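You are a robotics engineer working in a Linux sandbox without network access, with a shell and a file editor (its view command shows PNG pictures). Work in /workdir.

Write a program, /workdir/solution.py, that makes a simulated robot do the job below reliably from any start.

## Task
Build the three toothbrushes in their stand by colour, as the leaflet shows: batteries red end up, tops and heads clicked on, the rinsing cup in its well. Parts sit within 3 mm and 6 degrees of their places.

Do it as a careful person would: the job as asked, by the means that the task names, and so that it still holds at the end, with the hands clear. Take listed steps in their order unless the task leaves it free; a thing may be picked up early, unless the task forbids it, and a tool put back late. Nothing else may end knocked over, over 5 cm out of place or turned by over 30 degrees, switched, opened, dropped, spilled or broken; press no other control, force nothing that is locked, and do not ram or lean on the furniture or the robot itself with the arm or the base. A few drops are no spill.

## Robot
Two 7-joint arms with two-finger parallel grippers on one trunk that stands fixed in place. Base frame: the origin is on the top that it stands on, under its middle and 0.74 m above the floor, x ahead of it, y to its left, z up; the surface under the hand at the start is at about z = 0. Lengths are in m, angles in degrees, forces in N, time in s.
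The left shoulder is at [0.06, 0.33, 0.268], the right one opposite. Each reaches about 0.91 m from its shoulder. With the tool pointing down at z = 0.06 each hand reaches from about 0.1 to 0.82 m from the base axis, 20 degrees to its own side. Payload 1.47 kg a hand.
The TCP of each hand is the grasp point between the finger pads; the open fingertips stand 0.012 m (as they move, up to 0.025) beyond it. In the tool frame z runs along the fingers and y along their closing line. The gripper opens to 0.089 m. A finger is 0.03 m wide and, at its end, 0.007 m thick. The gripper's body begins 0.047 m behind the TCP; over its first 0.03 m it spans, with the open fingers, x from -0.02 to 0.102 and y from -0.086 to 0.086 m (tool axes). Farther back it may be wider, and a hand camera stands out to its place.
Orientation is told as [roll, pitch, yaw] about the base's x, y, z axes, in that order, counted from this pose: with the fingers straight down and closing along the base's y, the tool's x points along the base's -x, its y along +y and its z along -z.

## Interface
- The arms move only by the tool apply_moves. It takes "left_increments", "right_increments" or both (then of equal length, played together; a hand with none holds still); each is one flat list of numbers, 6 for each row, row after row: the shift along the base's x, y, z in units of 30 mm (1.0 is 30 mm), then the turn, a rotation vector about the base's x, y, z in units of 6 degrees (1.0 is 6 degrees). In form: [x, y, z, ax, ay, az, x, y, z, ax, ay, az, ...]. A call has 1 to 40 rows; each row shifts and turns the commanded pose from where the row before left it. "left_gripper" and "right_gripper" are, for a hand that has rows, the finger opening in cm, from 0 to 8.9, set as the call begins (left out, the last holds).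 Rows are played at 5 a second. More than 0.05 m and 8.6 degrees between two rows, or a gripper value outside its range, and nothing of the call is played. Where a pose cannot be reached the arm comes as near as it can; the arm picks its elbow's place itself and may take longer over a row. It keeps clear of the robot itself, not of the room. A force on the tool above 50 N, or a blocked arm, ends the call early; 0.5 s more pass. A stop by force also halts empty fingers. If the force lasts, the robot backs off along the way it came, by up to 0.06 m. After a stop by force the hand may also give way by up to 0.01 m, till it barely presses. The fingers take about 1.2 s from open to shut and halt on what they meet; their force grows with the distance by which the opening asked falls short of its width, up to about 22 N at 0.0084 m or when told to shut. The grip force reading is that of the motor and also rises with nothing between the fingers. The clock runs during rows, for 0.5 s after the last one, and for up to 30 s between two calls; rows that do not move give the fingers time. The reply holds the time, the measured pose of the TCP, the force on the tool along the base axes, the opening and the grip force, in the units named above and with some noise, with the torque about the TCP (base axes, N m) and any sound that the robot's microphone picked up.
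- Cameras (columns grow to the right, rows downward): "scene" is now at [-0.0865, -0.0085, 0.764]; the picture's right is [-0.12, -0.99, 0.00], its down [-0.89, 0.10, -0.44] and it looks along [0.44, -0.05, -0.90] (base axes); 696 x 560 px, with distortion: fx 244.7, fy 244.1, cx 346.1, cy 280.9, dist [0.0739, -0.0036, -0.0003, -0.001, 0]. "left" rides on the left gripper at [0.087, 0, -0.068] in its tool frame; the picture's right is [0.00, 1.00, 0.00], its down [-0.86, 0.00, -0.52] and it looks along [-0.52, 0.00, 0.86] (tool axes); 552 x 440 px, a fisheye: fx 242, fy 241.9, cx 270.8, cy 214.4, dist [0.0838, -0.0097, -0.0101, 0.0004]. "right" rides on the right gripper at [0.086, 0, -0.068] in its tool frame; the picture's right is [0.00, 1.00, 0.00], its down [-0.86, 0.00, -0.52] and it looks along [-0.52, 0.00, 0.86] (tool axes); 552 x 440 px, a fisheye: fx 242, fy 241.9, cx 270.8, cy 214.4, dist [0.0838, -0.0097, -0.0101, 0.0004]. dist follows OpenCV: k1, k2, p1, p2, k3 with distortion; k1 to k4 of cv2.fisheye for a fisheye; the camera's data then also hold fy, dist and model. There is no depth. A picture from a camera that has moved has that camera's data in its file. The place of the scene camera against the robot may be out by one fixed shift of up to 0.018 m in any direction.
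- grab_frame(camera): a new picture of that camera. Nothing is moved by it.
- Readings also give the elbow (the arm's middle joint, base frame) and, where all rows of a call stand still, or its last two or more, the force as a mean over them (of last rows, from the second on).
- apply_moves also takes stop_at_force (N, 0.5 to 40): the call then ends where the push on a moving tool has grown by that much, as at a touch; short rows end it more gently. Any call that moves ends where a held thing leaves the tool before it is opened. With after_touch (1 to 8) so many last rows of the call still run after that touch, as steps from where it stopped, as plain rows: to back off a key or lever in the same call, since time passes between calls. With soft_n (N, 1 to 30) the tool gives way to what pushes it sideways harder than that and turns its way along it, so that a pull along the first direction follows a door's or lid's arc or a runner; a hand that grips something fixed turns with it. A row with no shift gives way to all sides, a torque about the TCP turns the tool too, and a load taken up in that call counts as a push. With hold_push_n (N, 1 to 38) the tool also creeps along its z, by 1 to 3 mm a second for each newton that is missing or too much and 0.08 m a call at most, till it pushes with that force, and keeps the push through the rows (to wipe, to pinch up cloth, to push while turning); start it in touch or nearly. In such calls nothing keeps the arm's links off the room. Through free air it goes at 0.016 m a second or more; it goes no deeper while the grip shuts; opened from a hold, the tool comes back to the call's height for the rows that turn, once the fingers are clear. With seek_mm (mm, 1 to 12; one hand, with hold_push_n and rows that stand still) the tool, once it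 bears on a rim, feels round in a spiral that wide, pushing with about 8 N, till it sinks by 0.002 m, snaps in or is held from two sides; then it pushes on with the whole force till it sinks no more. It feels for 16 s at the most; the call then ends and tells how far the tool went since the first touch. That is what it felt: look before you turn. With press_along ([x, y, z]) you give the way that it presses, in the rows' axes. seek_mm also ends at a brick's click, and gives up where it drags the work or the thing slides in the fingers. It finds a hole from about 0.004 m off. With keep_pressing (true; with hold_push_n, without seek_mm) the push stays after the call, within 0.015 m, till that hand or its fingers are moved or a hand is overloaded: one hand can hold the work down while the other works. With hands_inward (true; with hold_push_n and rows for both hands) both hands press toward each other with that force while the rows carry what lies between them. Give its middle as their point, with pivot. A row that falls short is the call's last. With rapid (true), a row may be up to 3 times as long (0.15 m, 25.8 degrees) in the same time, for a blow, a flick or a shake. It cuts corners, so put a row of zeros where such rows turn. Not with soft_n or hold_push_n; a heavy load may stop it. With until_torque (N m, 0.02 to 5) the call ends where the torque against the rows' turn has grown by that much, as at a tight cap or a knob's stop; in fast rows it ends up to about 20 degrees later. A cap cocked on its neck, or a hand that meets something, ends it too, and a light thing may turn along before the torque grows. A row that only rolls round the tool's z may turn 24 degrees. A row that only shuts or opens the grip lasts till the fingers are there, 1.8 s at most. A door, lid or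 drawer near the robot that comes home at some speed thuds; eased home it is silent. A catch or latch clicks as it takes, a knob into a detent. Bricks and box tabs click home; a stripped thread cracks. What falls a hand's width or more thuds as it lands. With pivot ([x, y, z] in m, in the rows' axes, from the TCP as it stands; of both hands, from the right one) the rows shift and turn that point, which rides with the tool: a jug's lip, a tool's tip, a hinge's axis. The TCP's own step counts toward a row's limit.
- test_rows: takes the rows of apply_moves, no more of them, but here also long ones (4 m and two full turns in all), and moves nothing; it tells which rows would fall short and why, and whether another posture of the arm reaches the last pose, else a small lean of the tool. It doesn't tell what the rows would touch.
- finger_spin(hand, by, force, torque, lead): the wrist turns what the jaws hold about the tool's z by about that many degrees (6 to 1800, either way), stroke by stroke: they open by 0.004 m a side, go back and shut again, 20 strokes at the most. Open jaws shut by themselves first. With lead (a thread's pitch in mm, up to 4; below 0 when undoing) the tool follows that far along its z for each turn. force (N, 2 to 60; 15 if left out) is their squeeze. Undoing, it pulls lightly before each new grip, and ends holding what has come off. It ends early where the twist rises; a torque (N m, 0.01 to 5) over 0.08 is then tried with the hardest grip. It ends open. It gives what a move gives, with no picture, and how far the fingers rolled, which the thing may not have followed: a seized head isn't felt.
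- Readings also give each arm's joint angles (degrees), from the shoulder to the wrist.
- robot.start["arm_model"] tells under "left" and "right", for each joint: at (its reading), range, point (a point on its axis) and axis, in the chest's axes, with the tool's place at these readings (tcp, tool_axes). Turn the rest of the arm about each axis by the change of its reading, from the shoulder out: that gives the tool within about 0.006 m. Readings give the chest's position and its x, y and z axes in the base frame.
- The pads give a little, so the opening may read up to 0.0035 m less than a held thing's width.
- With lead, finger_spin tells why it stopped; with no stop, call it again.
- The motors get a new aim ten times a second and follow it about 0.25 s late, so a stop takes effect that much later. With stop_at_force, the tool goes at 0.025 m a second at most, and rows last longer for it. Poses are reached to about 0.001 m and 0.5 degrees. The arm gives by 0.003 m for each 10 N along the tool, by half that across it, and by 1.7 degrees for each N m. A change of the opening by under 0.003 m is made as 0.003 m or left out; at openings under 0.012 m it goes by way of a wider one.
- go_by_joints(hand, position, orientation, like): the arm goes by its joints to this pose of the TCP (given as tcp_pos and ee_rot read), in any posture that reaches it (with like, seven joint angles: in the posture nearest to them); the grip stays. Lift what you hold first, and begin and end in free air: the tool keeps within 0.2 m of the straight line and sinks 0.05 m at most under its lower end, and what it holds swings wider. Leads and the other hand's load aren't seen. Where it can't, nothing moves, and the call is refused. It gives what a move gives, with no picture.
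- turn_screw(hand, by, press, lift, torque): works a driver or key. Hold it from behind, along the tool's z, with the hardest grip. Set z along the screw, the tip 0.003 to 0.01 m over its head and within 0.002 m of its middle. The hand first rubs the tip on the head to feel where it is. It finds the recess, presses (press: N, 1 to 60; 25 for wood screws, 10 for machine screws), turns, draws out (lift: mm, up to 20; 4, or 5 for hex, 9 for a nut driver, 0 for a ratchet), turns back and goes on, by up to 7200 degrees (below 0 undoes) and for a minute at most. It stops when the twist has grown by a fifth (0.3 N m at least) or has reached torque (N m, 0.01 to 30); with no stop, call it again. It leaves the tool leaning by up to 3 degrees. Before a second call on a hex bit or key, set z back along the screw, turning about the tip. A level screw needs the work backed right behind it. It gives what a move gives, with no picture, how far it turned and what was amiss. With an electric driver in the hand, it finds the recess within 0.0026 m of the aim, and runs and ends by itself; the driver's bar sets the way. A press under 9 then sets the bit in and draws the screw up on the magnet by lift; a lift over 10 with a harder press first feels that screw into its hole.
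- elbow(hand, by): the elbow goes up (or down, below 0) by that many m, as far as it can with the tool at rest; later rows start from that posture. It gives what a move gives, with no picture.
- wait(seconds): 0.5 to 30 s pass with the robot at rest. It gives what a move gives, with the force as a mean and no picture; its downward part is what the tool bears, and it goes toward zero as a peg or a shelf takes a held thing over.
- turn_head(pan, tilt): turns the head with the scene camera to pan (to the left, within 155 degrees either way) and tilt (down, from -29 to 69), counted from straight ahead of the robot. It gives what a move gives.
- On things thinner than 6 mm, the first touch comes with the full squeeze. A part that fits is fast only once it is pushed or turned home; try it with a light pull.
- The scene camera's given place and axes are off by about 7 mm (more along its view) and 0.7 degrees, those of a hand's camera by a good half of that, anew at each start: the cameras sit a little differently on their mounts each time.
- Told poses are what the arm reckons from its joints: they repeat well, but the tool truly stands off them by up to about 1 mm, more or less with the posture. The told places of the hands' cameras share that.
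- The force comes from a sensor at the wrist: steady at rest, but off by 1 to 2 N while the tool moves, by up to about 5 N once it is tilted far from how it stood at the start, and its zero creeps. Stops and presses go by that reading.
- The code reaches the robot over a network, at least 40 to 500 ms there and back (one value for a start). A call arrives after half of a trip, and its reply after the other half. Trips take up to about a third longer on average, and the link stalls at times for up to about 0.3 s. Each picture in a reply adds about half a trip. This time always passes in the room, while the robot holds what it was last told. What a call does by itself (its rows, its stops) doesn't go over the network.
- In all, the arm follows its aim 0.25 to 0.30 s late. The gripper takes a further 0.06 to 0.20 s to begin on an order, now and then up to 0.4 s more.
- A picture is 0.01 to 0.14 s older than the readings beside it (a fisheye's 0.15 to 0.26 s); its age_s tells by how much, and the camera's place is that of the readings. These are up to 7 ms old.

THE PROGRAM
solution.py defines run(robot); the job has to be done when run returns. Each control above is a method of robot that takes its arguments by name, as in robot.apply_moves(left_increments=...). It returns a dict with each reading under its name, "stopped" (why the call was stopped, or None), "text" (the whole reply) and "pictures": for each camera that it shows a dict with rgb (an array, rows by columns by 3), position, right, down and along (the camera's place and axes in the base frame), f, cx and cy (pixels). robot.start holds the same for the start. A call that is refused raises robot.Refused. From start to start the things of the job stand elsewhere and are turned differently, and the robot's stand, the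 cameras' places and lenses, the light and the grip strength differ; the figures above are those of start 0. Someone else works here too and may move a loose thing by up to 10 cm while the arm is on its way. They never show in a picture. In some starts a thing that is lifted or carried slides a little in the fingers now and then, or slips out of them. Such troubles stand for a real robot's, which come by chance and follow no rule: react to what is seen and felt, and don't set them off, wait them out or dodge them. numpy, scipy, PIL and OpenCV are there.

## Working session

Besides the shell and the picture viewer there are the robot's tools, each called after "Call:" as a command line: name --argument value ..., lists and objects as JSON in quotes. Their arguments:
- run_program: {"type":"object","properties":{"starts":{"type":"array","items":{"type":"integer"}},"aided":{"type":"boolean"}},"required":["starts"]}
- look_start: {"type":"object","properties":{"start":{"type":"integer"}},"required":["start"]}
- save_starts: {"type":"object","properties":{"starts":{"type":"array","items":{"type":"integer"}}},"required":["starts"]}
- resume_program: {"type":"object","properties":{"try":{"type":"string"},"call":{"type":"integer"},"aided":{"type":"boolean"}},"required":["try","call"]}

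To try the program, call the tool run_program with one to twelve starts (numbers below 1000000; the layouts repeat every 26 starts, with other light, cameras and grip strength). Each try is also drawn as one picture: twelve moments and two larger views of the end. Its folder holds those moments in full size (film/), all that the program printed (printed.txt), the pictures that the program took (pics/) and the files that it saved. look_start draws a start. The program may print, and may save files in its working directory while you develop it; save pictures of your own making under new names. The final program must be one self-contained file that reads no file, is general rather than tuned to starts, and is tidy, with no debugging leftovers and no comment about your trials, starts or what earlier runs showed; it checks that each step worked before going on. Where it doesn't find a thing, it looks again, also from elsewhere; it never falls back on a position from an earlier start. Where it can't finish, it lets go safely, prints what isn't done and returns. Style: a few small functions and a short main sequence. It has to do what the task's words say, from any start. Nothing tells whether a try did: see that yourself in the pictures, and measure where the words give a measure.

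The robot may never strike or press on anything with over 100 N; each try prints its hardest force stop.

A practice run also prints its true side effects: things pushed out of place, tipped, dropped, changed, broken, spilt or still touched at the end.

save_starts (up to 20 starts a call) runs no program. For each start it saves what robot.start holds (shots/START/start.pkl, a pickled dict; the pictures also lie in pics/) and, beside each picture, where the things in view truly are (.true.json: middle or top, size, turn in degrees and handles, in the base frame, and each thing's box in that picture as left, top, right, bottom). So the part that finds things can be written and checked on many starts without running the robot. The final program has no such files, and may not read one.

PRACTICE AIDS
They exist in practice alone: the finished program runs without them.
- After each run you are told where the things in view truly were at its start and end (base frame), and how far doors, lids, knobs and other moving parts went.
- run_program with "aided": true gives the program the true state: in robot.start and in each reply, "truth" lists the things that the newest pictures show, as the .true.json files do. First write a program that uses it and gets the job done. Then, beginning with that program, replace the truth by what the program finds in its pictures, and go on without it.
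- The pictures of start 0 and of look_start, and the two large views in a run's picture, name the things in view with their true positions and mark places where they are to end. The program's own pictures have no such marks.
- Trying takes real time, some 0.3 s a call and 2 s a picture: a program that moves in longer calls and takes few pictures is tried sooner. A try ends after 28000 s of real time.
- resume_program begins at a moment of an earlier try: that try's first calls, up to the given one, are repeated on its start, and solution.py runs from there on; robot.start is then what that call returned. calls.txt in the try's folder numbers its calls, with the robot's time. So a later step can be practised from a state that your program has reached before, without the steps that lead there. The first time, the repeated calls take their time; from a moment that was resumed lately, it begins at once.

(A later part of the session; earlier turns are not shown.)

```bash
cd /workdir && cat src/g_work.py
```

```text
# ---------------------------------------------------------------- the work

TAPS = [(0, 0), (1.5, 0), (-1.5, 0), (3, 0), (-3, 0), *product((.8, -.8, 2.4, -2.4), (1.6, -1.6))]     # mm, in the hand's axes


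def grasp(bench, hand, part, hold):
    """Looks at the part from above its grasp, goes down and grips it."""
    hand.set_opening(wide(part, hold))
    bench.travel(hand, raised(part.pose @ inv(hold), HOVER))
    part.pose = relocate(hand.look(), part)
    hand.move(raised(part.pose @ inv(hold), HOVER))
    if hand.lower(HOVER, force=4):
        raise Setback(f'the fingers met something on their way down to the {part}')
    width, part.handled = np.ptp(between_pads(part, hold)), True
    hand.set_opening(max(width - part.kind.squeeze, 0))
    if not -5 * MM < hand.opening - width < 8 * MM:
        hand.set_opening(wide(part, hold))
        raise Setback(f'the fingers did not close on the {part}')
    hand.load, hand.hold = part, inv(hand.pose) @ part.pose
    hand.hold[1, 3] -= between_pads(part, hand.hold).mean()


def pick_up(bench, hand, part, hold):
    grasp(bench, hand, part, hold)
    part.clicked = False
    hand.lift(HOVER)


def let_go(hand):
    part, hand.load = hand.load, None
    hand.set_opening(wide(part, hand.hold))
    hand.lift(HOVER)


def set_down(bench, hand, target):
    bench.travel(hand, raised(target @ inv(hand.hold), .03))
    hand.lower(.04, force=3)
    DEBUG_foot(hand, 'set')
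    hand.load.pose = target
    let_go(hand)
    bench.park()


def carry(bench, part, plan):
    if plan is None:
        raise Setback(f'no hand can get at the {part}')
    hand, hold, target = plan
    pick_up(bench, hand, part, hold)
    set_down(bench, hand, target)


def stand_up(bench, part):
    """Stands a lying part on the table. If no hand can lean over it, it is only laid somewhere better."""
    carry(bench, part, choose(bench, part, righting_grasps(part), standing_places(bench, part), dearest=9)
          or choose(bench, part, shifting_grasps(part), lying_places(bench, part)))


def lower_into(hand, above):
    """Lowers the held part from the hand's pose above its seat; if it catches, the hand presses and then feels round."""
    kind = hand.load.kind
    hand.line_up(above)
    touched = hand.lower(hand.held[2, 3] - kind.seat + 8 * MM, force=4)
    DEBUG_foot(hand, 'lowered')
    for feeling in ({}, {'seek_mm': 5}):
        if hand.held[2, 3] > kind.entered:
            hand.press(6, **feeling)
            DEBUG_foot(hand, 'sought')
    if hand.held[2, 3] > kind.entered:
        hand.check_load()
    return touched and hand.held[2, 3] < kind.entered + 1.5 * MM


def feel_shaft(hand, above):
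    """Sets the held head lightly on the shaft's tip, beside its hole. That tells how high it sits in the fingers."""
    hand.line_up(above @ pose((0, 4.5 * MM, 0)))
    if not hand.lower(.018, force=3):
        raise Setback(f'the {hand.load} does not meet its shaft')
    DEBUG_foot(hand, 'felt')
    hand.hold = inv(hand.pose) @ raised(hand.held, HEAD.rim - hand.held[2, 3])
    hand.lift(.02)


def lower_onto_shaft(hand, above):
    """Lowers the held head at its best guess and then at places around that, till it sinks onto the shaft."""
    for ahead, aside in TAPS:
        hand.line_up(above @ pose((ahead * MM, aside * MM, 0)))
        touched = hand.lower(.016, force=3)
        DEBUG_foot(hand, 'lowered')
        if hand.held[2, 3] < HEAD.entered:
            return touched
        hand.lift(5 * MM)
    return False


def insert(bench, hand, turn):
    """Puts the held part on its seat, turned by so much against the stand, and clicks it home if it is that kind."""
    part, kind, gripped = hand.load, hand.load.kind, hand.hold

    def over_rim(height):
        return raised(bench.seat(part) @ pose(yaw=turn) @ inv(hand.hold), kind.rim - kind.seat + height)

    bench.travel(hand, over_rim(.04))
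    if not bench.measure_stand(hand.check_load()):
        raise Setback('the stand is not where it was')
    hand.move(over_rim(.04), still=2)
    unloaded = hand.support
    if kind is HEAD:
        feel_shaft(hand, over_rim(.01))
        DEBUG_slid(hand, gripped)
        if hand.hold[2, 3] < gripped[2, 3] - 1.4 * MM:
            raise Setback(f'the {part} has slid in the fingers and may have turned')
        bench.measure_stand(hand.check_load(slide=0, shift=2 * MM))
    if not (lower_onto_shaft(hand, over_rim(5 * MM)) if kind is HEAD else lower_into(hand, over_rim(.01))):
        raise Setback(f'the {part} does not go in')
    for factor in (1, 1.25, 1.5):
        if kind.click and not part.clicked:
            hand.press(factor * kind.click)
            DEBUG_foot(hand, 'pressed')
    hand.ease(unloaded)
    if kind.click and not part.clicked:
        raise Setback(f'the {part} does not click')
    part.pose = bench.seat(part)
    let_go(hand)


def pass_on(bench, part):
    """Stands a part nearer to its seat and turned like it, where a hand can take it in another way."""
    bench.park()
    seat = bench.seat(part)
    places = [(T, 80 * apart(T, seat) ** 2) for T, _ in standing_places(bench, part)]
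    carry(bench, part, choose(bench, part, upright_grasps(part), places))


def build_in(bench, part):
    """Takes a standing part to its seat, or on toward it if no hand can go the whole way."""
    turns = range(0, 360, 15) if part.kind.mark is None else [0]
    seats = [(bench.seat(part) @ pose(yaw=turn), 0) for turn in turns]
    plan = choose(bench, part, upright_grasps(part), seats)
    if plan is None:
        bench.make_room(bench.seat(part))
        plan = choose(bench, part, upright_grasps(part), seats)
    if plan is None:
        return pass_on(bench, part)
    hand, hold, target = plan
    pick_up(bench, hand, part, hold)
    insert(bench, hand, yaw_of(inv(bench.stand) @ target))
    if not bench.shows_seated(hand.look(), part):
        raise Setback(f'the {part} is not seen in its place')
    part.built = True
    bench.park()


def turn_to_front(bench, top):
    """Checks that a built top's button faces the stand's front, and turns it there if it does not."""
    for _ in range(3):
        doubt = bench.face_top(top)
        target = pose(top.pose[:3, 3], yaw_of(bench.stand))
        if abs(yaw_of(inv(target) @ top.pose)) < 2 + doubt:
            return
        plan = choose(bench, top, upright_grasps(top), [(target, 0)])
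        if plan:
            hand, hold, _ = plan
            grasp(bench, hand, top, hold)
            top.pose = pose(hand.held[:3, 3], yaw_of(bench.stand))
            hand.play(top.pose @ inv(hand.hold), still=2)
            let_go(hand)
            bench.park()
    raise Setback(f'the {top} does not face the front')


def put_aside(bench, hand):
    """Sets the held part down on a free place or, if there is no way to one, on whatever is under the hand."""
    part, part.pose = hand.load, hand.held
    for places in (standing_places, lying_places):
        plan = hand.load and choose(bench, part, [(hand.pose, 0)], places(bench, part), hands=[hand])
        if plan:
            with suppress(Setback):
                set_down(bench, hand, plan[2])
    if hand.load:
        any(hand.lower(.08, force=3) for _ in range(5))
        let_go(hand)


def clear_hands(bench):
    """Lifts the hands out of whatever they were doing, sets down what they hold and parks them."""
    for hand in bench.hands:
        if hand.load and (hand.load.built or hand.load.clicked):
            let_go(hand)
        if hand.pose[2, 3] < .25:
            hand.play(raised(hand.pose, HOVER), stride=.02)
        if hand.load:
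            put_aside(bench, hand)
    bench.park()


def place(bench, part):
    """All that it takes to bring a part from where it was found to its place."""
    for _ in range(5):
        if part.built:
            return turn_to_front(bench, part) if part.kind is TOP else None
        if not upright(part.pose):
            stand_up(bench, part)
            continue
        if part.kind is TOP:
            bench.face_top(part)
        elif part.kind is HEAD and not bench.on_peg(part):
            bench.face_head(part)
        build_in(bench, part)
    raise Setback(f'the {part} does not get to its place')


def finish(bench, part):
    """Tries to place a part, looking for it anew after each setback, and tells whether that worked."""
    for _ in range(3):
        try:
            clear_hands(bench)
            if part.lost or part.pose is None:
                bench.search(part)
            place(bench, part)
            return True
        except Setback as setback:
            print(f'{setback}; looking again')
            part.lost = True
    return False


def do_step(bench, parts):
    """Places the parts of one step of the leaflet. One that gives trouble waits till the others are out of its way."""
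    for _ in range(3):
        parts = [part for part in parts if not finish(bench, part)]
    if parts:
        raise Setback(f'the {parts[0]} cannot be built in')


def check_result(bench):
    """Looks once more at the heads and the cup, and puts right what is not in its place."""
    for part in bench.parts:
        if part.kind in (HEAD, CUP) and not bench.shows_seated(bench.look_at(bench.seat(part)), part):
            part.lost = True
            do_step(bench, [part])


def run(robot):
    bench = Bench(robot)
    try:
        bench.get_ready()
        for kind in (GRIP, BATTERY, TOP, HEAD, CUP):
            do_step(bench, [part for part in bench.parts if part.kind is kind])
        check_result(bench)
    except Setback as setback:
        print(f'giving up: {setback}')
        with suppress(Setback):
            clear_hands(bench)
    missing = ', '.join(str(part) for part in bench.parts if part.lost or not part.built)
    print(f'not done: {missing}' if missing else 'the toothbrushes are built and the cup is in its well')
```

```bash
cd /workdir && cat src/f_bench.py
```

```text
# ---------------------------------------------------------------- the bench: what is where, and ways across it

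HOVER = .07
CRUISE = .18        # at this height the hand and its load pass over any loose part
ANY_SIDE = range(-150, 181, 30)
OUTLOOKS = [(.34, .36, 30), (.36, .06, 0), (.36, .14, 130), (.32, .42, 190)]        # x, y, yaw of the left hand
OTHER_OUTLOOKS = [(.44, .44, 90), (.42, .20, 50), (.26, .10, 70), (.30, .22, 220)]


def covers(T, points, place):
    """Whether places lie over or under a thing at T, if that is known."""
    local = put(inv(T), place) if T is not None else place + np.inf
    return np.all(((points.min(0) < local) & (local < points.max(0)))[..., :2], axis=-1)


def boxes_of(opening, part=None, hold=None):
    if part is None:
        return hand_boxes(opening)
    points = put(hold, part.points)
    return np.r_[hand_boxes(opening), [[points.min(0) * [1, 0, 1], points.max(0)]]]


def cheapest(options, count):
    return [option for option in sorted(options, key=lambda option: option[0])[:count] if option[0] < np.inf]


class Bench:
    def __init__(self, robot):
        self.hands = [Hand(robot, 'left'), Hand(robot, 'right')]
        self.parts = [Part(kind, colour) for kind in (GRIP, BATTERY, TOP, HEAD) for colour in COLOURS]
        self.parts.append(Part(CUP, 'yellow'))
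        self.stand = self.block = self.leaflet = None
        self.pegs = {}

    def seat(self, part):
        return self.stand @ pose((0, WELLS[part.colour], part.kind.seat))

    def resting(self, *but):
        """The parts that are not held and whose poses are known, with these poses."""
        return [(part, self.seat(part) if part.built else part.pose) for part in self.parts
                if part.pose is not None and part not in but and all(part is not hand.load for hand in self.hands)]

    def obstacles(self, *but):
        things = [(self.stand, STAND), (self.block, BLOCK), (self.leaflet, LEAFLET)]
        things += [(T, np.array([[0, 0, DECK - PEG]])) for T in self.pegs.values()]
        things += [(T, part.points) for part, T in self.resting(*but)]
        return np.concatenate([ROBOT] + [put(T, points) for T, points in things if T is not None])

    def way(self, hand, A, B, boxes):
        """Poses from above A to above B as the arm swings, at the lowest height with room to spare; or None."""
        obstacles, options = self.obstacles(), []
        for height in np.arange(CRUISE, .41, .02):
            ends = [hand.arm.posture(raised(T, max(height - T[2, 3], 0))) for T in (A, B)]
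            if all(joints is not None for joints in ends):
                path = [hand.arm.chain(joints)[0] for joints in np.linspace(*ends, 31)]
                worst = max(min(crowding(T, boxes, obstacles), 99) + 50 * max(CRUISE - .01 - T[2, 3], 0) for T in path)
                options.append((worst + 3 * height, path))
                if worst < .05:
                    break
        return min(options, key=lambda option: option[0])[1] if options else None

    def can_visit(self, hand, *stops):
        """Whether the arm can go from stop to stop. Each is a pose and the boxes of the hand on its way there."""
        path = [hand.pose]
        for T, boxes in stops:
            way = None if hand.arm.posture(T) is None else self.way(hand, path[-1], T, boxes)
            if way is None:
                return False
            path += way[::2] + [T]
        return hand.can_follow(path[1:])

    def travel(self, hand, T):
        way = self.way(hand, hand.pose, T, boxes_of(hand.opening, hand.load, hand.hold))
        if way is None:
            raise Setback(f'the {hand.side} arm finds no way')
        if apart(hand.pose, way[0]) > 4 * MM:
            hand.move(way[0])
        hand.swing(hand.arm.posture(way[-1]))
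        if apart(hand.pose, T) > 4 * MM:
            hand.move(T)

    def park(self):
        """Takes the empty hands out of each other's way, the lower one first, and opens them."""
        for hand in sorted(self.hands, key=lambda hand: hand.pose[2, 3]):
            if apart(hand.pose, hand.rest) > 4 * MM:
                self.travel(hand, hand.rest)
            if hand.opening < OPEN - 4 * MM:
                hand.set_opening(OPEN)

    def make_room(self, T):
        """Raises the arm that stands next to T, so that the other one fits by."""
        hand = min(self.hands, key=lambda hand: norm(hand.arm.shoulder - T[:3, 3]))
        self.travel(hand, hand.aloft)

    def look_round(self, outlooks):
        views = []
        for hand in self.hands:
            for x, y, yaw in outlooks:
                self.travel(hand, pose((x, y * hand.arm.sign, .30), yaw * hand.arm.sign))
                views.append(hand.look())
            self.park()
        return views

    def look_at(self, T, turns=(0, -15, 15, -30, 30, -50, 50), backs=(.05, 0, -.04)):
        """A close view of a place from its -x side, or by the least of these turns away from it that a hand manages."""
        obstacles, boxes, options = self.obstacles(), hand_boxes(OPEN), []
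        for turn, back, height in product(turns, backs, (.12, .16, .20, .24)):
            outlook = pose(T[:3, 3], yaw_of(T) + turn) @ pose((-back, 0, height))
            cost = crowding(outlook, boxes, obstacles) + (turn / 15) ** 2 + 25 * (height - back)
            options += [(cost + hand.arm.effort(outlook), hand, outlook) for hand in self.hands]
        for _, hand, outlook in cheapest(options, 15):
            if self.can_visit(hand, (outlook, boxes)):
                self.travel(hand, outlook)
                view = hand.look()
                self.park()
                return view
        raise Setback('no hand gets a close look')

    def calibrate(self, views):
        """Measures how each hand's camera sits on its mount, from the stand's rings seen from several sides."""
        for hand in reversed(self.hands):
            own = [view for view in views if view.mount is hand.mount]
            for twist, height, ahead in ((230, .2, 0), (140, .14, .03), (50, .14, -.03), (50, .22, .05)):
                T = pose(self.stand[:3, 3], hand.arm.bearing(self.stand) + hand.arm.sign * twist) @ pose((ahead, 0, height))
                while crowding(T, hand_boxes(hand.opening), self.obstacles()) > .1 and T[2, 3] < .3:
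                    T = raised(T, .02)
                if self.can_visit(hand, (T, hand_boxes(hand.opening))):
                    self.travel(hand, T)
                    own.append(hand.look())
            self.park()
            self.stand, _ = fit(own, RINGS, self.stand, on_table(turn=5), reaches=(12, 9, 6, 3, 2, 2), calibrate=True)

    def find_fixtures(self, views):
        found = find_stand(views), find_box(views, BLOCK, 'wood'), find_leaflet(views)
        self.stand, self.block, self.leaflet = (old if new is None else new for new, old
                                                in zip(found, (self.stand, self.block, self.leaflet)))

    def find_loose_parts(self, views):
        def loose(place):
            return not (covers(self.stand, STAND, place) or covers(self.leaflet, LEAFLET, place))

        find_parts(views, [part for part in self.parts if not part.built], loose)
        for part in filter(self.on_peg, self.parts):
            part.pose = self.pegs[part] = part.pose @ pose(yaw=(yaw_of(self.block) - yaw_of(part.pose) + 90) % 180 - 90)

    def on_peg(self, part):
        """Whether a head is still as it was put on the block, square to it."""
        T = None if part.handled else part.pose
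        return T is not None and T[2, 3] == PEG and covers(self.block, BLOCK, T[:3, 3])

    def get_ready(self):
        """Finds the stand, measures the cameras by it and then finds everything."""
        for hand in self.hands:
            hand.play(raised(hand.pose, .37 - hand.pose[2, 3]))
        for hand in self.hands:
            hand.swing(hand.arm.posture(hand.rest))
        views = []
        for outlooks in (OUTLOOKS, OTHER_OUTLOOKS):
            if self.stand is None:
                views += self.look_round(outlooks)
                self.find_fixtures(views)
        if self.stand is None:
            raise Setback('the stand is nowhere to be seen')
        self.find_loose_parts(views)
        self.calibrate(views)
        self.find_fixtures(views)
        self.find_loose_parts(views)

    def find_fallen(self, views, part):
        """Takes a pose at any height and slope for the part if that fits the views clearly better than its present one."""
        def free(points):
            clear = ~covers(self.leaflet, LEAFLET, points)
            for other, T in self.resting(part):
                local = put(inv(T), points) - [0, 0, other.kind.middle]
                clear &= (norm(local[..., :2], axis=-1) > other.kind.width / 2) | (abs(local[..., 2]) > .6 * other.kind.length)
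            return clear

        T, score = find_fallen(views, part, free)
        if score > max(.35, 0 if part.pose is None else 1.15 * refit(views, part, part.pose, (2,))[1]):
            part.pose = T
        DEBUG_fallen(part, T, score)

    def search(self, part):
        """Looks for a part on its seat and all over the table; from other places too if it is not found."""
        views, part.built, part.lost = [], False, False
        for outlooks in (OUTLOOKS, OTHER_OUTLOOKS):
            views += self.look_round(outlooks)
            self.find_fixtures(views)
            self.find_loose_parts(views)
            self.find_fallen(views, part)
            if self.shows_seated(self.look_at(self.seat(part)), part):
                part.pose, part.built = self.seat(part), part.clicked or not part.kind.click
            elif part.pose is not None and not upright(part.pose):
                middle = put(part.pose, np.array([0, 0, part.kind.middle])) * [1, 1, 0]
                views += [self.look_at(pose(middle, slope_of(part.pose)[0] + side), ANY_SIDE) for side in (-90, 90)]
                self.find_fallen(views, part)
            if part.pose is not None:
                return
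        raise Setback(f'the {part} is nowhere to be seen')

    def measure_stand(self, view):
        """Takes the stand's place anew from a close view of its rings and of what is built so far."""
        pieces = RINGS + [(put(inv(self.stand) @ self.seat(part), points), colour) for part in self.parts
                          if part.built and part.kind is not BATTERY for points, colour in part.pieces]
        T, match = fit([view], pieces, self.stand, on_table(3 * MM, turn=1), .029, (7, 5, 3, 2))
        DEBUG_stand(self, T, match)
        if match > .4:
            self.stand = T
        return match > .4

    def shows_seated(self, view, part):
        self.measure_stand(view)
        seat = self.seat(part)
        T, match = fit([view], part.pieces, seat, np.diag([MM, MM, MM, 0, 0, 0]), part.kind.rim, (4, 3, 2))
        last = part.pieces[-1][0]
        tinted = shares([view], put(T, (last + last.mean(0)) / 2), part.tint).mean()
        DEBUG_seen('seated', part, T, match, tinted)
        return match > (.2 if part.kind is BATTERY else .35) and tinted > .06 and apart(T, seat) < 4 * MM

    def face_top(self, top):
        """Finds which way a standing top faces, going round it till its button shows. Gives the likely error in degrees."""
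        for _ in range(6):
            view = self.look_at(top.pose)
            T = relocate(view, top)
            front, shown = faced([view], top, T)
            DEBUG_seen('faced', top, front, shown)
            top.pose = front if shown > .45 else T @ pose(yaw=90)
            if abs(wrapped(yaw_of(top.pose) - yaw_of(T))) < 30:
                x, y, _ = put(inv(front), view.frame[:3, 3])
                return 1 + (np.degrees(np.arctan2(y, -x)) / 17) ** 2
        raise Setback(f'the button of the {top} is not to be seen')

    def face_head(self, head):
        """Finds which way a standing head faces, with the camera straight above it."""
        head.pose, likeness = crown_faced(self.look_at(head.pose, ANY_SIDE, backs=[-.087]), head.pose)
        DEBUG_seen('faced', head, head.pose, likeness)
        if likeness < .55:
            raise Setback(f'the bristles of the {head} are not to be seen')


def relocate(view, part):
    """The pose of a resting part as a close view shows it."""
    T, score = refit([view], part, part.pose)
    DEBUG_seen('relocated', part, T, score)
    if score < (.3 if upright(T) else .4):
        raise Setback(f'the {part} is not where it was')
    return T


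# ---------------------------------------------------------------- choosing a hand and a grasp

def between_pads(part, hold):
    """Where the part begins and ends along the fingers' closing line, as far as the pads reach."""
    x, y, z = put(hold, np.concatenate([points for points, _ in part.pieces] + [[[0, 0, part.kind.length]]])).T
    return np.percentile(y[(abs(x) < 15 * MM) & (z > -fingertips(part.kind.width))], [0, 100])


def wide(part, hold):
    """An opening that clears the part."""
    return min(OPEN, 1.15 * (part.kind.length if abs(hold[1, 2]) > .5 else part.kind.width) + 10 * MM)


def upright_grasps(part):
    """Hand poses on a standing part, each with a cost: the pads are best kept off a top's button."""
    for yaw, pitch in product(range(-180, 180, 180 if part.kind is HEAD else 15), (0, -20, 20, -35, 35)):
        if part.kind is not HEAD or pitch == 0:
            cost = 6 * (part.kind is TOP and 30 < abs(yaw) < 150)
            yield part.pose @ pose((0, 0, part.kind.pinch), yaw, pitch) @ pose((0, 0, 10 * MM)), cost


def lying_grasp(part, along, aside, yaw, lean):
    """A hand pose on a lying part, so far along it from its foot and so far beside its axis.

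    The fingertips stay just clear of the table, or of where the table would be if the part lay flat on it.
    """
    kind = part.kind
    table = part.pose @ inv(pose((0, 0, kind.lying[0]), pitch=kind.lying[1]) @ pose(yaw=-90))
    height = max(3 * MM, kind.width / 2 - 13 * MM) + 15 * MM * np.sin(np.radians(abs(lean)))
    return table @ pose((along, aside, height), yaw, lean) @ pose((0, 0, fingertips(kind.length if yaw % 180 else kind.width)))


def righting_grasps(part, leans=range(35, 56, 5)):
    """Grasps near the foot of a lying part that lean toward its upper end."""
    along = max(18 * MM, .75 * part.kind.width - 4 * MM)
    return [(lying_grasp(part, along, 0, yaw, sign * lean), 0) for lean in leans for yaw, sign in ((0, 1), (180, -1))]


def shifting_grasps(part):
    """Grasps anywhere along a lying part or, for one that lies against something, by its two ends."""
    length, leans = part.kind.length, range(-40, 41, 20)
    for share, (yaw, sign), lean in product((.1, .2, .35, .5, .7, .85), ((0, 1), (180, -1)), leans):
        if (share - .5) * lean < 6.5:       # else the pads would only catch its end
            yield lying_grasp(part, share * length, 0, yaw, sign * lean), 7 * abs(share - .35)
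    for aside, yaw, lean in product((-11, -6, 0, 6, 11), (90, -90), leans[1:-1]):
        yield lying_grasp(part, length / 2, aside * MM, yaw, lean), 10 + abs(aside) / 3


def standing_places(bench, part):
    """Upright poses on the table with nothing near them, each with a cost for how far off it is."""
    obstacles = bench.obstacles(part)[::2, :2]
    return [(pose(place, yaw), 2 * norm(place - part.pose[:3, 3]) + 10 * max(abs(place[1]) - .48, 0))
            for place in lattice(range(200, 641, 40), range(-560, 561, 40), [0])
            if norm(obstacles - place[:2], axis=1).min() > .075 for yaw in range(0, 360, 30)]


def lying_places(bench, part):
    """Lying poses on the table, each with a cost for how hard it is to stand the part up from there."""
    obstacles, boxes, options = bench.obstacles(part), hand_boxes(wide(part, pose())), []
    for place, cost in standing_places(bench, part):
        T = lying_pose(part.kind, place[:3, 3], yaw_of(place))
        _, (grasp, _) = righting_grasps(Part(part.kind, part.colour, T), [40])
        options.append((cost + min(hand.arm.effort(grasp) for hand in bench.hands), T, grasp))
    return [(T, cost + crowding(grasp, boxes, obstacles)) for cost, T, grasp in cheapest(options, 200)]


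def choose(bench, part, grasps, targets, dearest=np.inf, hands=None):
    """The easiest (hand, part's pose in that hand, target) for taking the part to one of the targets, or None."""
    known, options, tried = {}, [], set()
    at_start = bench.obstacles(part)
    at_end = bench.obstacles(part, *[other for other in bench.parts if other.built and other.colour == part.colour])

    def key(hand, T):
        return hand, np.round(T + 1e-7, 3).tobytes()

    def tightness(hand, T, boxes, obstacles):
        if key(hand, T) not in known:
            known[key(hand, T)] = np.inf if hand.arm.posture(T) is None else max(
                crowding(raised(T, height), boxes, obstacles) for height in (0, .03, HOVER))
        return known[key(hand, T)]

    for (grasp, cost), hand in product(grasps, hands or bench.hands):
        arm, hold, best = hand.arm, inv(grasp) @ part.pose, (np.inf, None)
        boxes = hand_boxes(wide(part, hold))
        if arm.effort(grasp) < np.inf and tightness(hand, grasp, boxes, at_start) < np.inf:
            ends = [(T, T @ inv(hold), extra) for T, extra in targets]
            ends = [(extra + arm.effort(end) + abs(arm.twist(end) - arm.twist(grasp)) / 600, T, end) for T, end, extra in ends]
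            for least, T, end in cheapest(ends, 60):
                if least < best[0] and least + tightness(hand, end, boxes, at_end) < best[0]:
                    best = least + tightness(hand, end, boxes, at_end), T
            cost += arm.effort(grasp) + tightness(hand, grasp, boxes, at_start) + best[0]
            options.append((cost, hand, hold, boxes, best[1]))
    for cost, hand, hold, boxes, T in cheapest(options, len(options)):
        stops = (part.pose @ inv(hold), boxes), (T @ inv(hold), boxes_of(np.ptp(between_pads(part, hold)), part, hold))
        if cost < dearest and key(hand, T @ inv(hold)) not in tried and bench.can_visit(hand, *stops[hand.load is part:]):
            DEBUG_plan(part, cost, hand, hold, T)
            return hand, hold, T
        tried.add(key(hand, T @ inv(hold)))
```

```bash
cd /workdir && cat src/e_hand.py
```

```text
# ---------------------------------------------------------------- the hands

WRIST = np.array([0, 0, .247])
OPEN = .088
ROBOT = np.concatenate([lathe((0, 65), (12, 65), (13, 50), (330, 50), sides=12) + [.06, y, 0] for y in (.33, -.33)]
                       + [lathe((0, 44), (60, 44), sides=12), lattice(range(-40, 66, 15), [-25, 0, 25], [70, 110]),
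                          lattice([-20, 10], [-25, 0, 25], range(110, 280, 20))])
ROOM = np.array([.78, -.70])                # the walls ahead and to the right begin no nearer than this


def fingertips(opening):
    return np.interp(opening, [.03, .05, .089], [.025, .0226, .012])


def hand_boxes(opening):
    """Boxes (lowest corner, highest corner) that hold the half of the hand at y > 0."""
    pad, tip = opening / MM / 2, fingertips(opening) / MM
    out, bend, up = (np.interp(pad, [0, 15, 29, 44.5], link) for link in ([51, 65, 76, 87], [31, 32, 39, 48], [37, 43, 52, 66]))
    ys = np.linspace(pad + 13, out, 6)
    zs = np.interp((ys[1:] + ys[:-1]) / 2, [ys[0], pad + 30, out], [42 - tip, bend, up])
    return MM * np.array([[(-15, pad, -tip), (15, pad + 9, 45 - tip)],
                          [(-15, pad, 10 - tip), (15, pad + 13, 45 - tip)],
                          *([(-9, inner, z), (9, outer, up + 24)] for inner, outer, z in zip([pad, *ys[1:]], ys[1:], zs)),
                          [(-33, 0, 47), (22, 53, 80)],
                          [(-37, 0, 70), (37, 53, 150)],
                          [(30, 0, 82), (56, 17, 122)],
                          [(-111, 0, 80), (-76, 14, 100)],
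                          [(-100, 0, 67), (-76, 14, 80)],
                          [(-90, 0, 85), (-37, 14, 125)],
                          [(-42, 0, 150), (42, 42, 200)],
                          [(-95, 0, 205), (95, 125, 290)]])


def crowding(T, boxes, obstacles):
    """0 where the boxes at T have plenty of room, more the nearer they come to things, infinite where they touch."""
    local = put(inv(T), obstacles[norm(obstacles - put(T, WRIST / 2), axis=1) < .24])
    local[:, 1] = abs(local[:, 1])
    beyond = np.maximum(np.maximum(boxes[:, 0] - local[:, None], local[:, None] - boxes[:, 1]), 0)
    corners = put(T, boxes[:, list(product((0, 1), repeat=3)), [0, 1, 2]].reshape(-1, 8, 3))
    room = np.minimum(ROOM[0] - corners[..., 0], corners[..., 1] - ROOM[1]).min(1)
    gaps = np.minimum(np.sqrt((beyond ** 2).sum(2).min(0, initial=1)), room)
    gaps[2:] = np.minimum(gaps[2:], corners[2:, :, 2].min(1))
    return np.inf if min(gaps.min(), corners[..., 2].min()) < 1.5 * MM else np.sum(np.maximum(1 - gaps / (25 * MM), 0) ** 3) * 3


def rows_along(start, path, stride=np.inf, turn=np.inf):
    rows = []
    for A, B in zip([start] + path, path):
        step = step_between(A, B)
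        count = int(np.ceil(max(norm(step[:3]) / stride, np.degrees(norm(step[3:])) / turn, 1)))
        rows += [np.r_[step[:3] / .03, np.degrees(step[3:]) / 6] / count] * count
    return rows


class Arm:
    """An arm's kinematics. It works with its third joint at zero, which keeps the elbow up and off the walls."""

    def __init__(self, start, side):
        model, chest = start['arm_model'][side], start['chest position']
        self.sign = 1 if side == 'left' else -1
        self.zero, self.range = np.array(model['at']), np.transpose(model['range'])
        self.points, self.axes = np.add(model['point'], chest), unit(np.array(model['axis']))
        self.shoulder, self.home = self.points[1], pose(np.add(model['tcp'], chest))
        self.home[:3, :3] = Rotation.from_matrix(np.transpose(model['tool_axes']) * [-1, 1, -1]).as_matrix()

    def chain(self, joints):
        """The hand's pose, and each joint's place and axis."""
        T, places, axes = np.eye(4), [], []
        turns = Rotation.from_rotvec(self.axes * (joints - self.zero)[:, None], degrees=True).as_matrix()
        for point, axis, turn in zip(self.points, self.axes, turns):
            places.append(put(T, point))
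            axes.append(T[:3, :3] @ axis)
            T = T @ np.r_[np.c_[turn, point - turn @ point], [[0, 0, 0, 1]]]
        return T @ self.home, np.array(places), np.array(axes)

    def posture(self, T):
        """The joint angles that put the hand at T, or None."""
        joints = np.array([-self.sign * self.bearing(T), -20, 0, 110, 0, 80, self.twist(T)])
        for _ in range(30):
            H, places, axes = self.chain(joints)
            if apart(H, T) < .1 * MM:
                joints[6] = wrapped(joints[6])
                free = np.all(joints > self.range[0] + 3) and np.all(joints < self.range[1] - 3)
                return joints if free and joints[5] > 5 and places[3, 1] > ROOM[1] + .09 else None
            jacobian = np.c_[np.cross(axes, H[:3, 3] - places), axes].T * (np.arange(7) != 2)
            step = np.degrees(np.linalg.pinv(jacobian) @ step_between(H, T))
            joints += step * min(1, 20 / abs(step).max())

    def bearing(self, T):
        x, y, _ = put(T, WRIST) - self.shoulder
        return np.degrees(np.arctan2(y, x))

    def twist(self, T):
        """About how far the wrist is wound from the middle of its range."""
        return wrapped(self.sign * (yaw_of(T) - self.bearing(T)) - 180)

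    def effort(self, T):
        """How awkward a pose is."""
        arm, twist = put(T, WRIST) - self.shoulder, abs(self.twist(T))
        if twist > 168 or norm(arm[:2]) < .15 or norm(arm) > .70:
            return np.inf
        outward = -T[:2, 2] @ unit(arm[:2])     # pointing outward straightens the wrist, where it may flip over
        from_other = norm(put(T, WRIST)[:2] - self.shoulder[:2] * [1, -1])
        strains = [(twist - 130) / 30, (.27 - norm(arm[:2])) / .045, (norm(arm) - .55) / .06,
                   (outward - .25) / .15, (.34 - from_other) / .04]
        return np.sum(np.maximum(strains, 0) ** 2) + (pitch_of(T) / 35) ** 2


class Hand:
    def __init__(self, robot, side):
        self.robot, self.side, self.arm = robot, side, Arm(robot.start, side)
        self.rest = pose((.30, .50 * self.arm.sign, .32), 150 * self.arm.sign)
        self.aloft = pose((.24, .20 * self.arm.sign, .60), 145 * self.arm.sign)     # turns the shoulder's bulge away
        self.mount = np.eye(4)
        self.load = self.hold = None    # the part it holds, and that part's pose in the hand
        self.read(robot.start)

    def read(self, reply):
        """Takes in a call's readings and tells why the call was stopped, if it was."""
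        self.pose = pose(reply[f'{self.side}_tcp_pos'])
        self.pose[:3, :3] = Rotation.from_euler('xyz', reply[f'{self.side}_ee_rot'], degrees=True).as_matrix()
        self.opening, self.joints = reply[f'{self.side}_opening'], reply[f'{self.side}_joint angles']
        self.support = reply[f'{self.side}_wrist_force'][2]
        if self.load and any(sound in str(reply.get('heard')) for sound in ('snap', 'click')):
            self.load.clicked = True
        if self.load and (self.opening < self.load.kind.width / 3 or 'left the tool' in str(reply['stopped'])):
            part, self.load, part.pose = self.load, None, None
            raise Setback(f'the {part} slipped out of the fingers')
        return reply['stopped']

    def look(self):
        self.read(self.robot.wait(seconds=.5))
        return View(self.robot.grab_frame(camera=self.side)['pictures'][self.side], self.mount)

    @property
    def held(self):
        return self.pose @ self.hold

    def check_load(self, slide=5 * MM, shift=.5 * MM):
        """Measures in a picture how the held part has slid in the fingers, and gives that picture."""
        view, closing, freedoms = self.look(), self.pose[:3, 1], np.zeros((3, 6))
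        freedoms[:, :3] = [0, 0, slide], 2 * MM * closing, shift * np.cross(closing, [0, 0, 1])
        T, match = fit([view], self.load.pieces, self.held, freedoms, self.load.kind.rim, (12, 8, 5, 3, 2))
        DEBUG_held(self, 'over', view, T, match)
        if match < .25:
            raise Setback(f'the {self.load} does not sit in the fingers as it should')
        self.hold = inv(self.pose) @ T
        return view

    def can_follow(self, path):
        increments = {f'{self.side}_increments': np.ravel(rows_along(self.pose, path)).tolist()}
        try:
            return 'every row is in reach' in self.robot.test_rows(**increments)['text']
        except self.robot.Refused:
            return False

    def play(self, T=None, stride=.045, still=0, **options):
        """Moves straight to T, stays for so many rows, and tells why it was stopped if it was."""
        rows = rows_along(self.pose, [] if T is None else [T], stride, 8.4) + [np.zeros(6)] * still
        return self.read(self.robot.apply_moves(**{f'{self.side}_increments': np.ravel(rows[:40]).tolist()}, **options))

    def move(self, T, slack=5 * MM, **options):
        """Moves straight through free air."""
        if self.play(T, **options) or apart(self.pose, T) > slack:
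            raise Setback(f'the {self.side} hand did not get where it was going')

    def swing(self, goal):
        """Goes to these joint angles in hops so short that the robot takes them directly; by rows where it declines."""
        hops = int(abs(goal - self.joints)[:6].max() / 65) + 1
        for joints in np.linspace(self.joints, goal, hops + 1)[1:]:
            path = [self.arm.chain(between)[0] for between in np.linspace(self.joints, joints, 9)[1:]]
            position, angles = path[-1][:3, 3], Rotation.from_matrix(path[-1][:3, :3]).as_euler('xyz', degrees=True)
            try:
                if self.read(self.robot.go_by_joints(hand=self.side, position=position.tolist(),
                                                     orientation=angles.tolist(), like=joints.tolist())):
                    raise Setback(f'the {self.side} arm was stopped on its way')
            except self.robot.Refused:
                for T in path:
                    self.move(T)

    def line_up(self, T):
        """Brings the foot of the held part as exactly as can be to where it is with the hand at T."""
        self.move(T, still=1)
        for _ in range(4):
            miss = (T @ self.hold - self.held)[:3, 3] * [1, 1, 0]
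            if norm(miss) < .4 * MM:
                break
            self.move(pose(.8 * miss) @ self.pose, still=1)

    def lift(self, height):
        self.move(raised(self.pose, height), slack=12 * MM, stride=.02)

    def lower(self, depth, force):
        """Goes down by depth or till it meets something, and tells whether it did."""
        return bool(self.play(raised(self.pose, -depth), stride=2 * MM, stop_at_force=force))

    def press(self, force, **options):
        self.play(still=14, hold_push_n=force, press_along=[0, 0, -1], **options)

    def ease(self, unloaded):
        """Rises till the hand no longer presses on anything."""
        for _ in range(5):
            if self.support - unloaded < 2:
                break
            self.play(raised(self.pose, .3 * MM * (self.support - unloaded)), still=2)

    def set_opening(self, opening):
        self.play(still=4, **{f'{self.side}_gripper': round(opening * 100, 2)})
```

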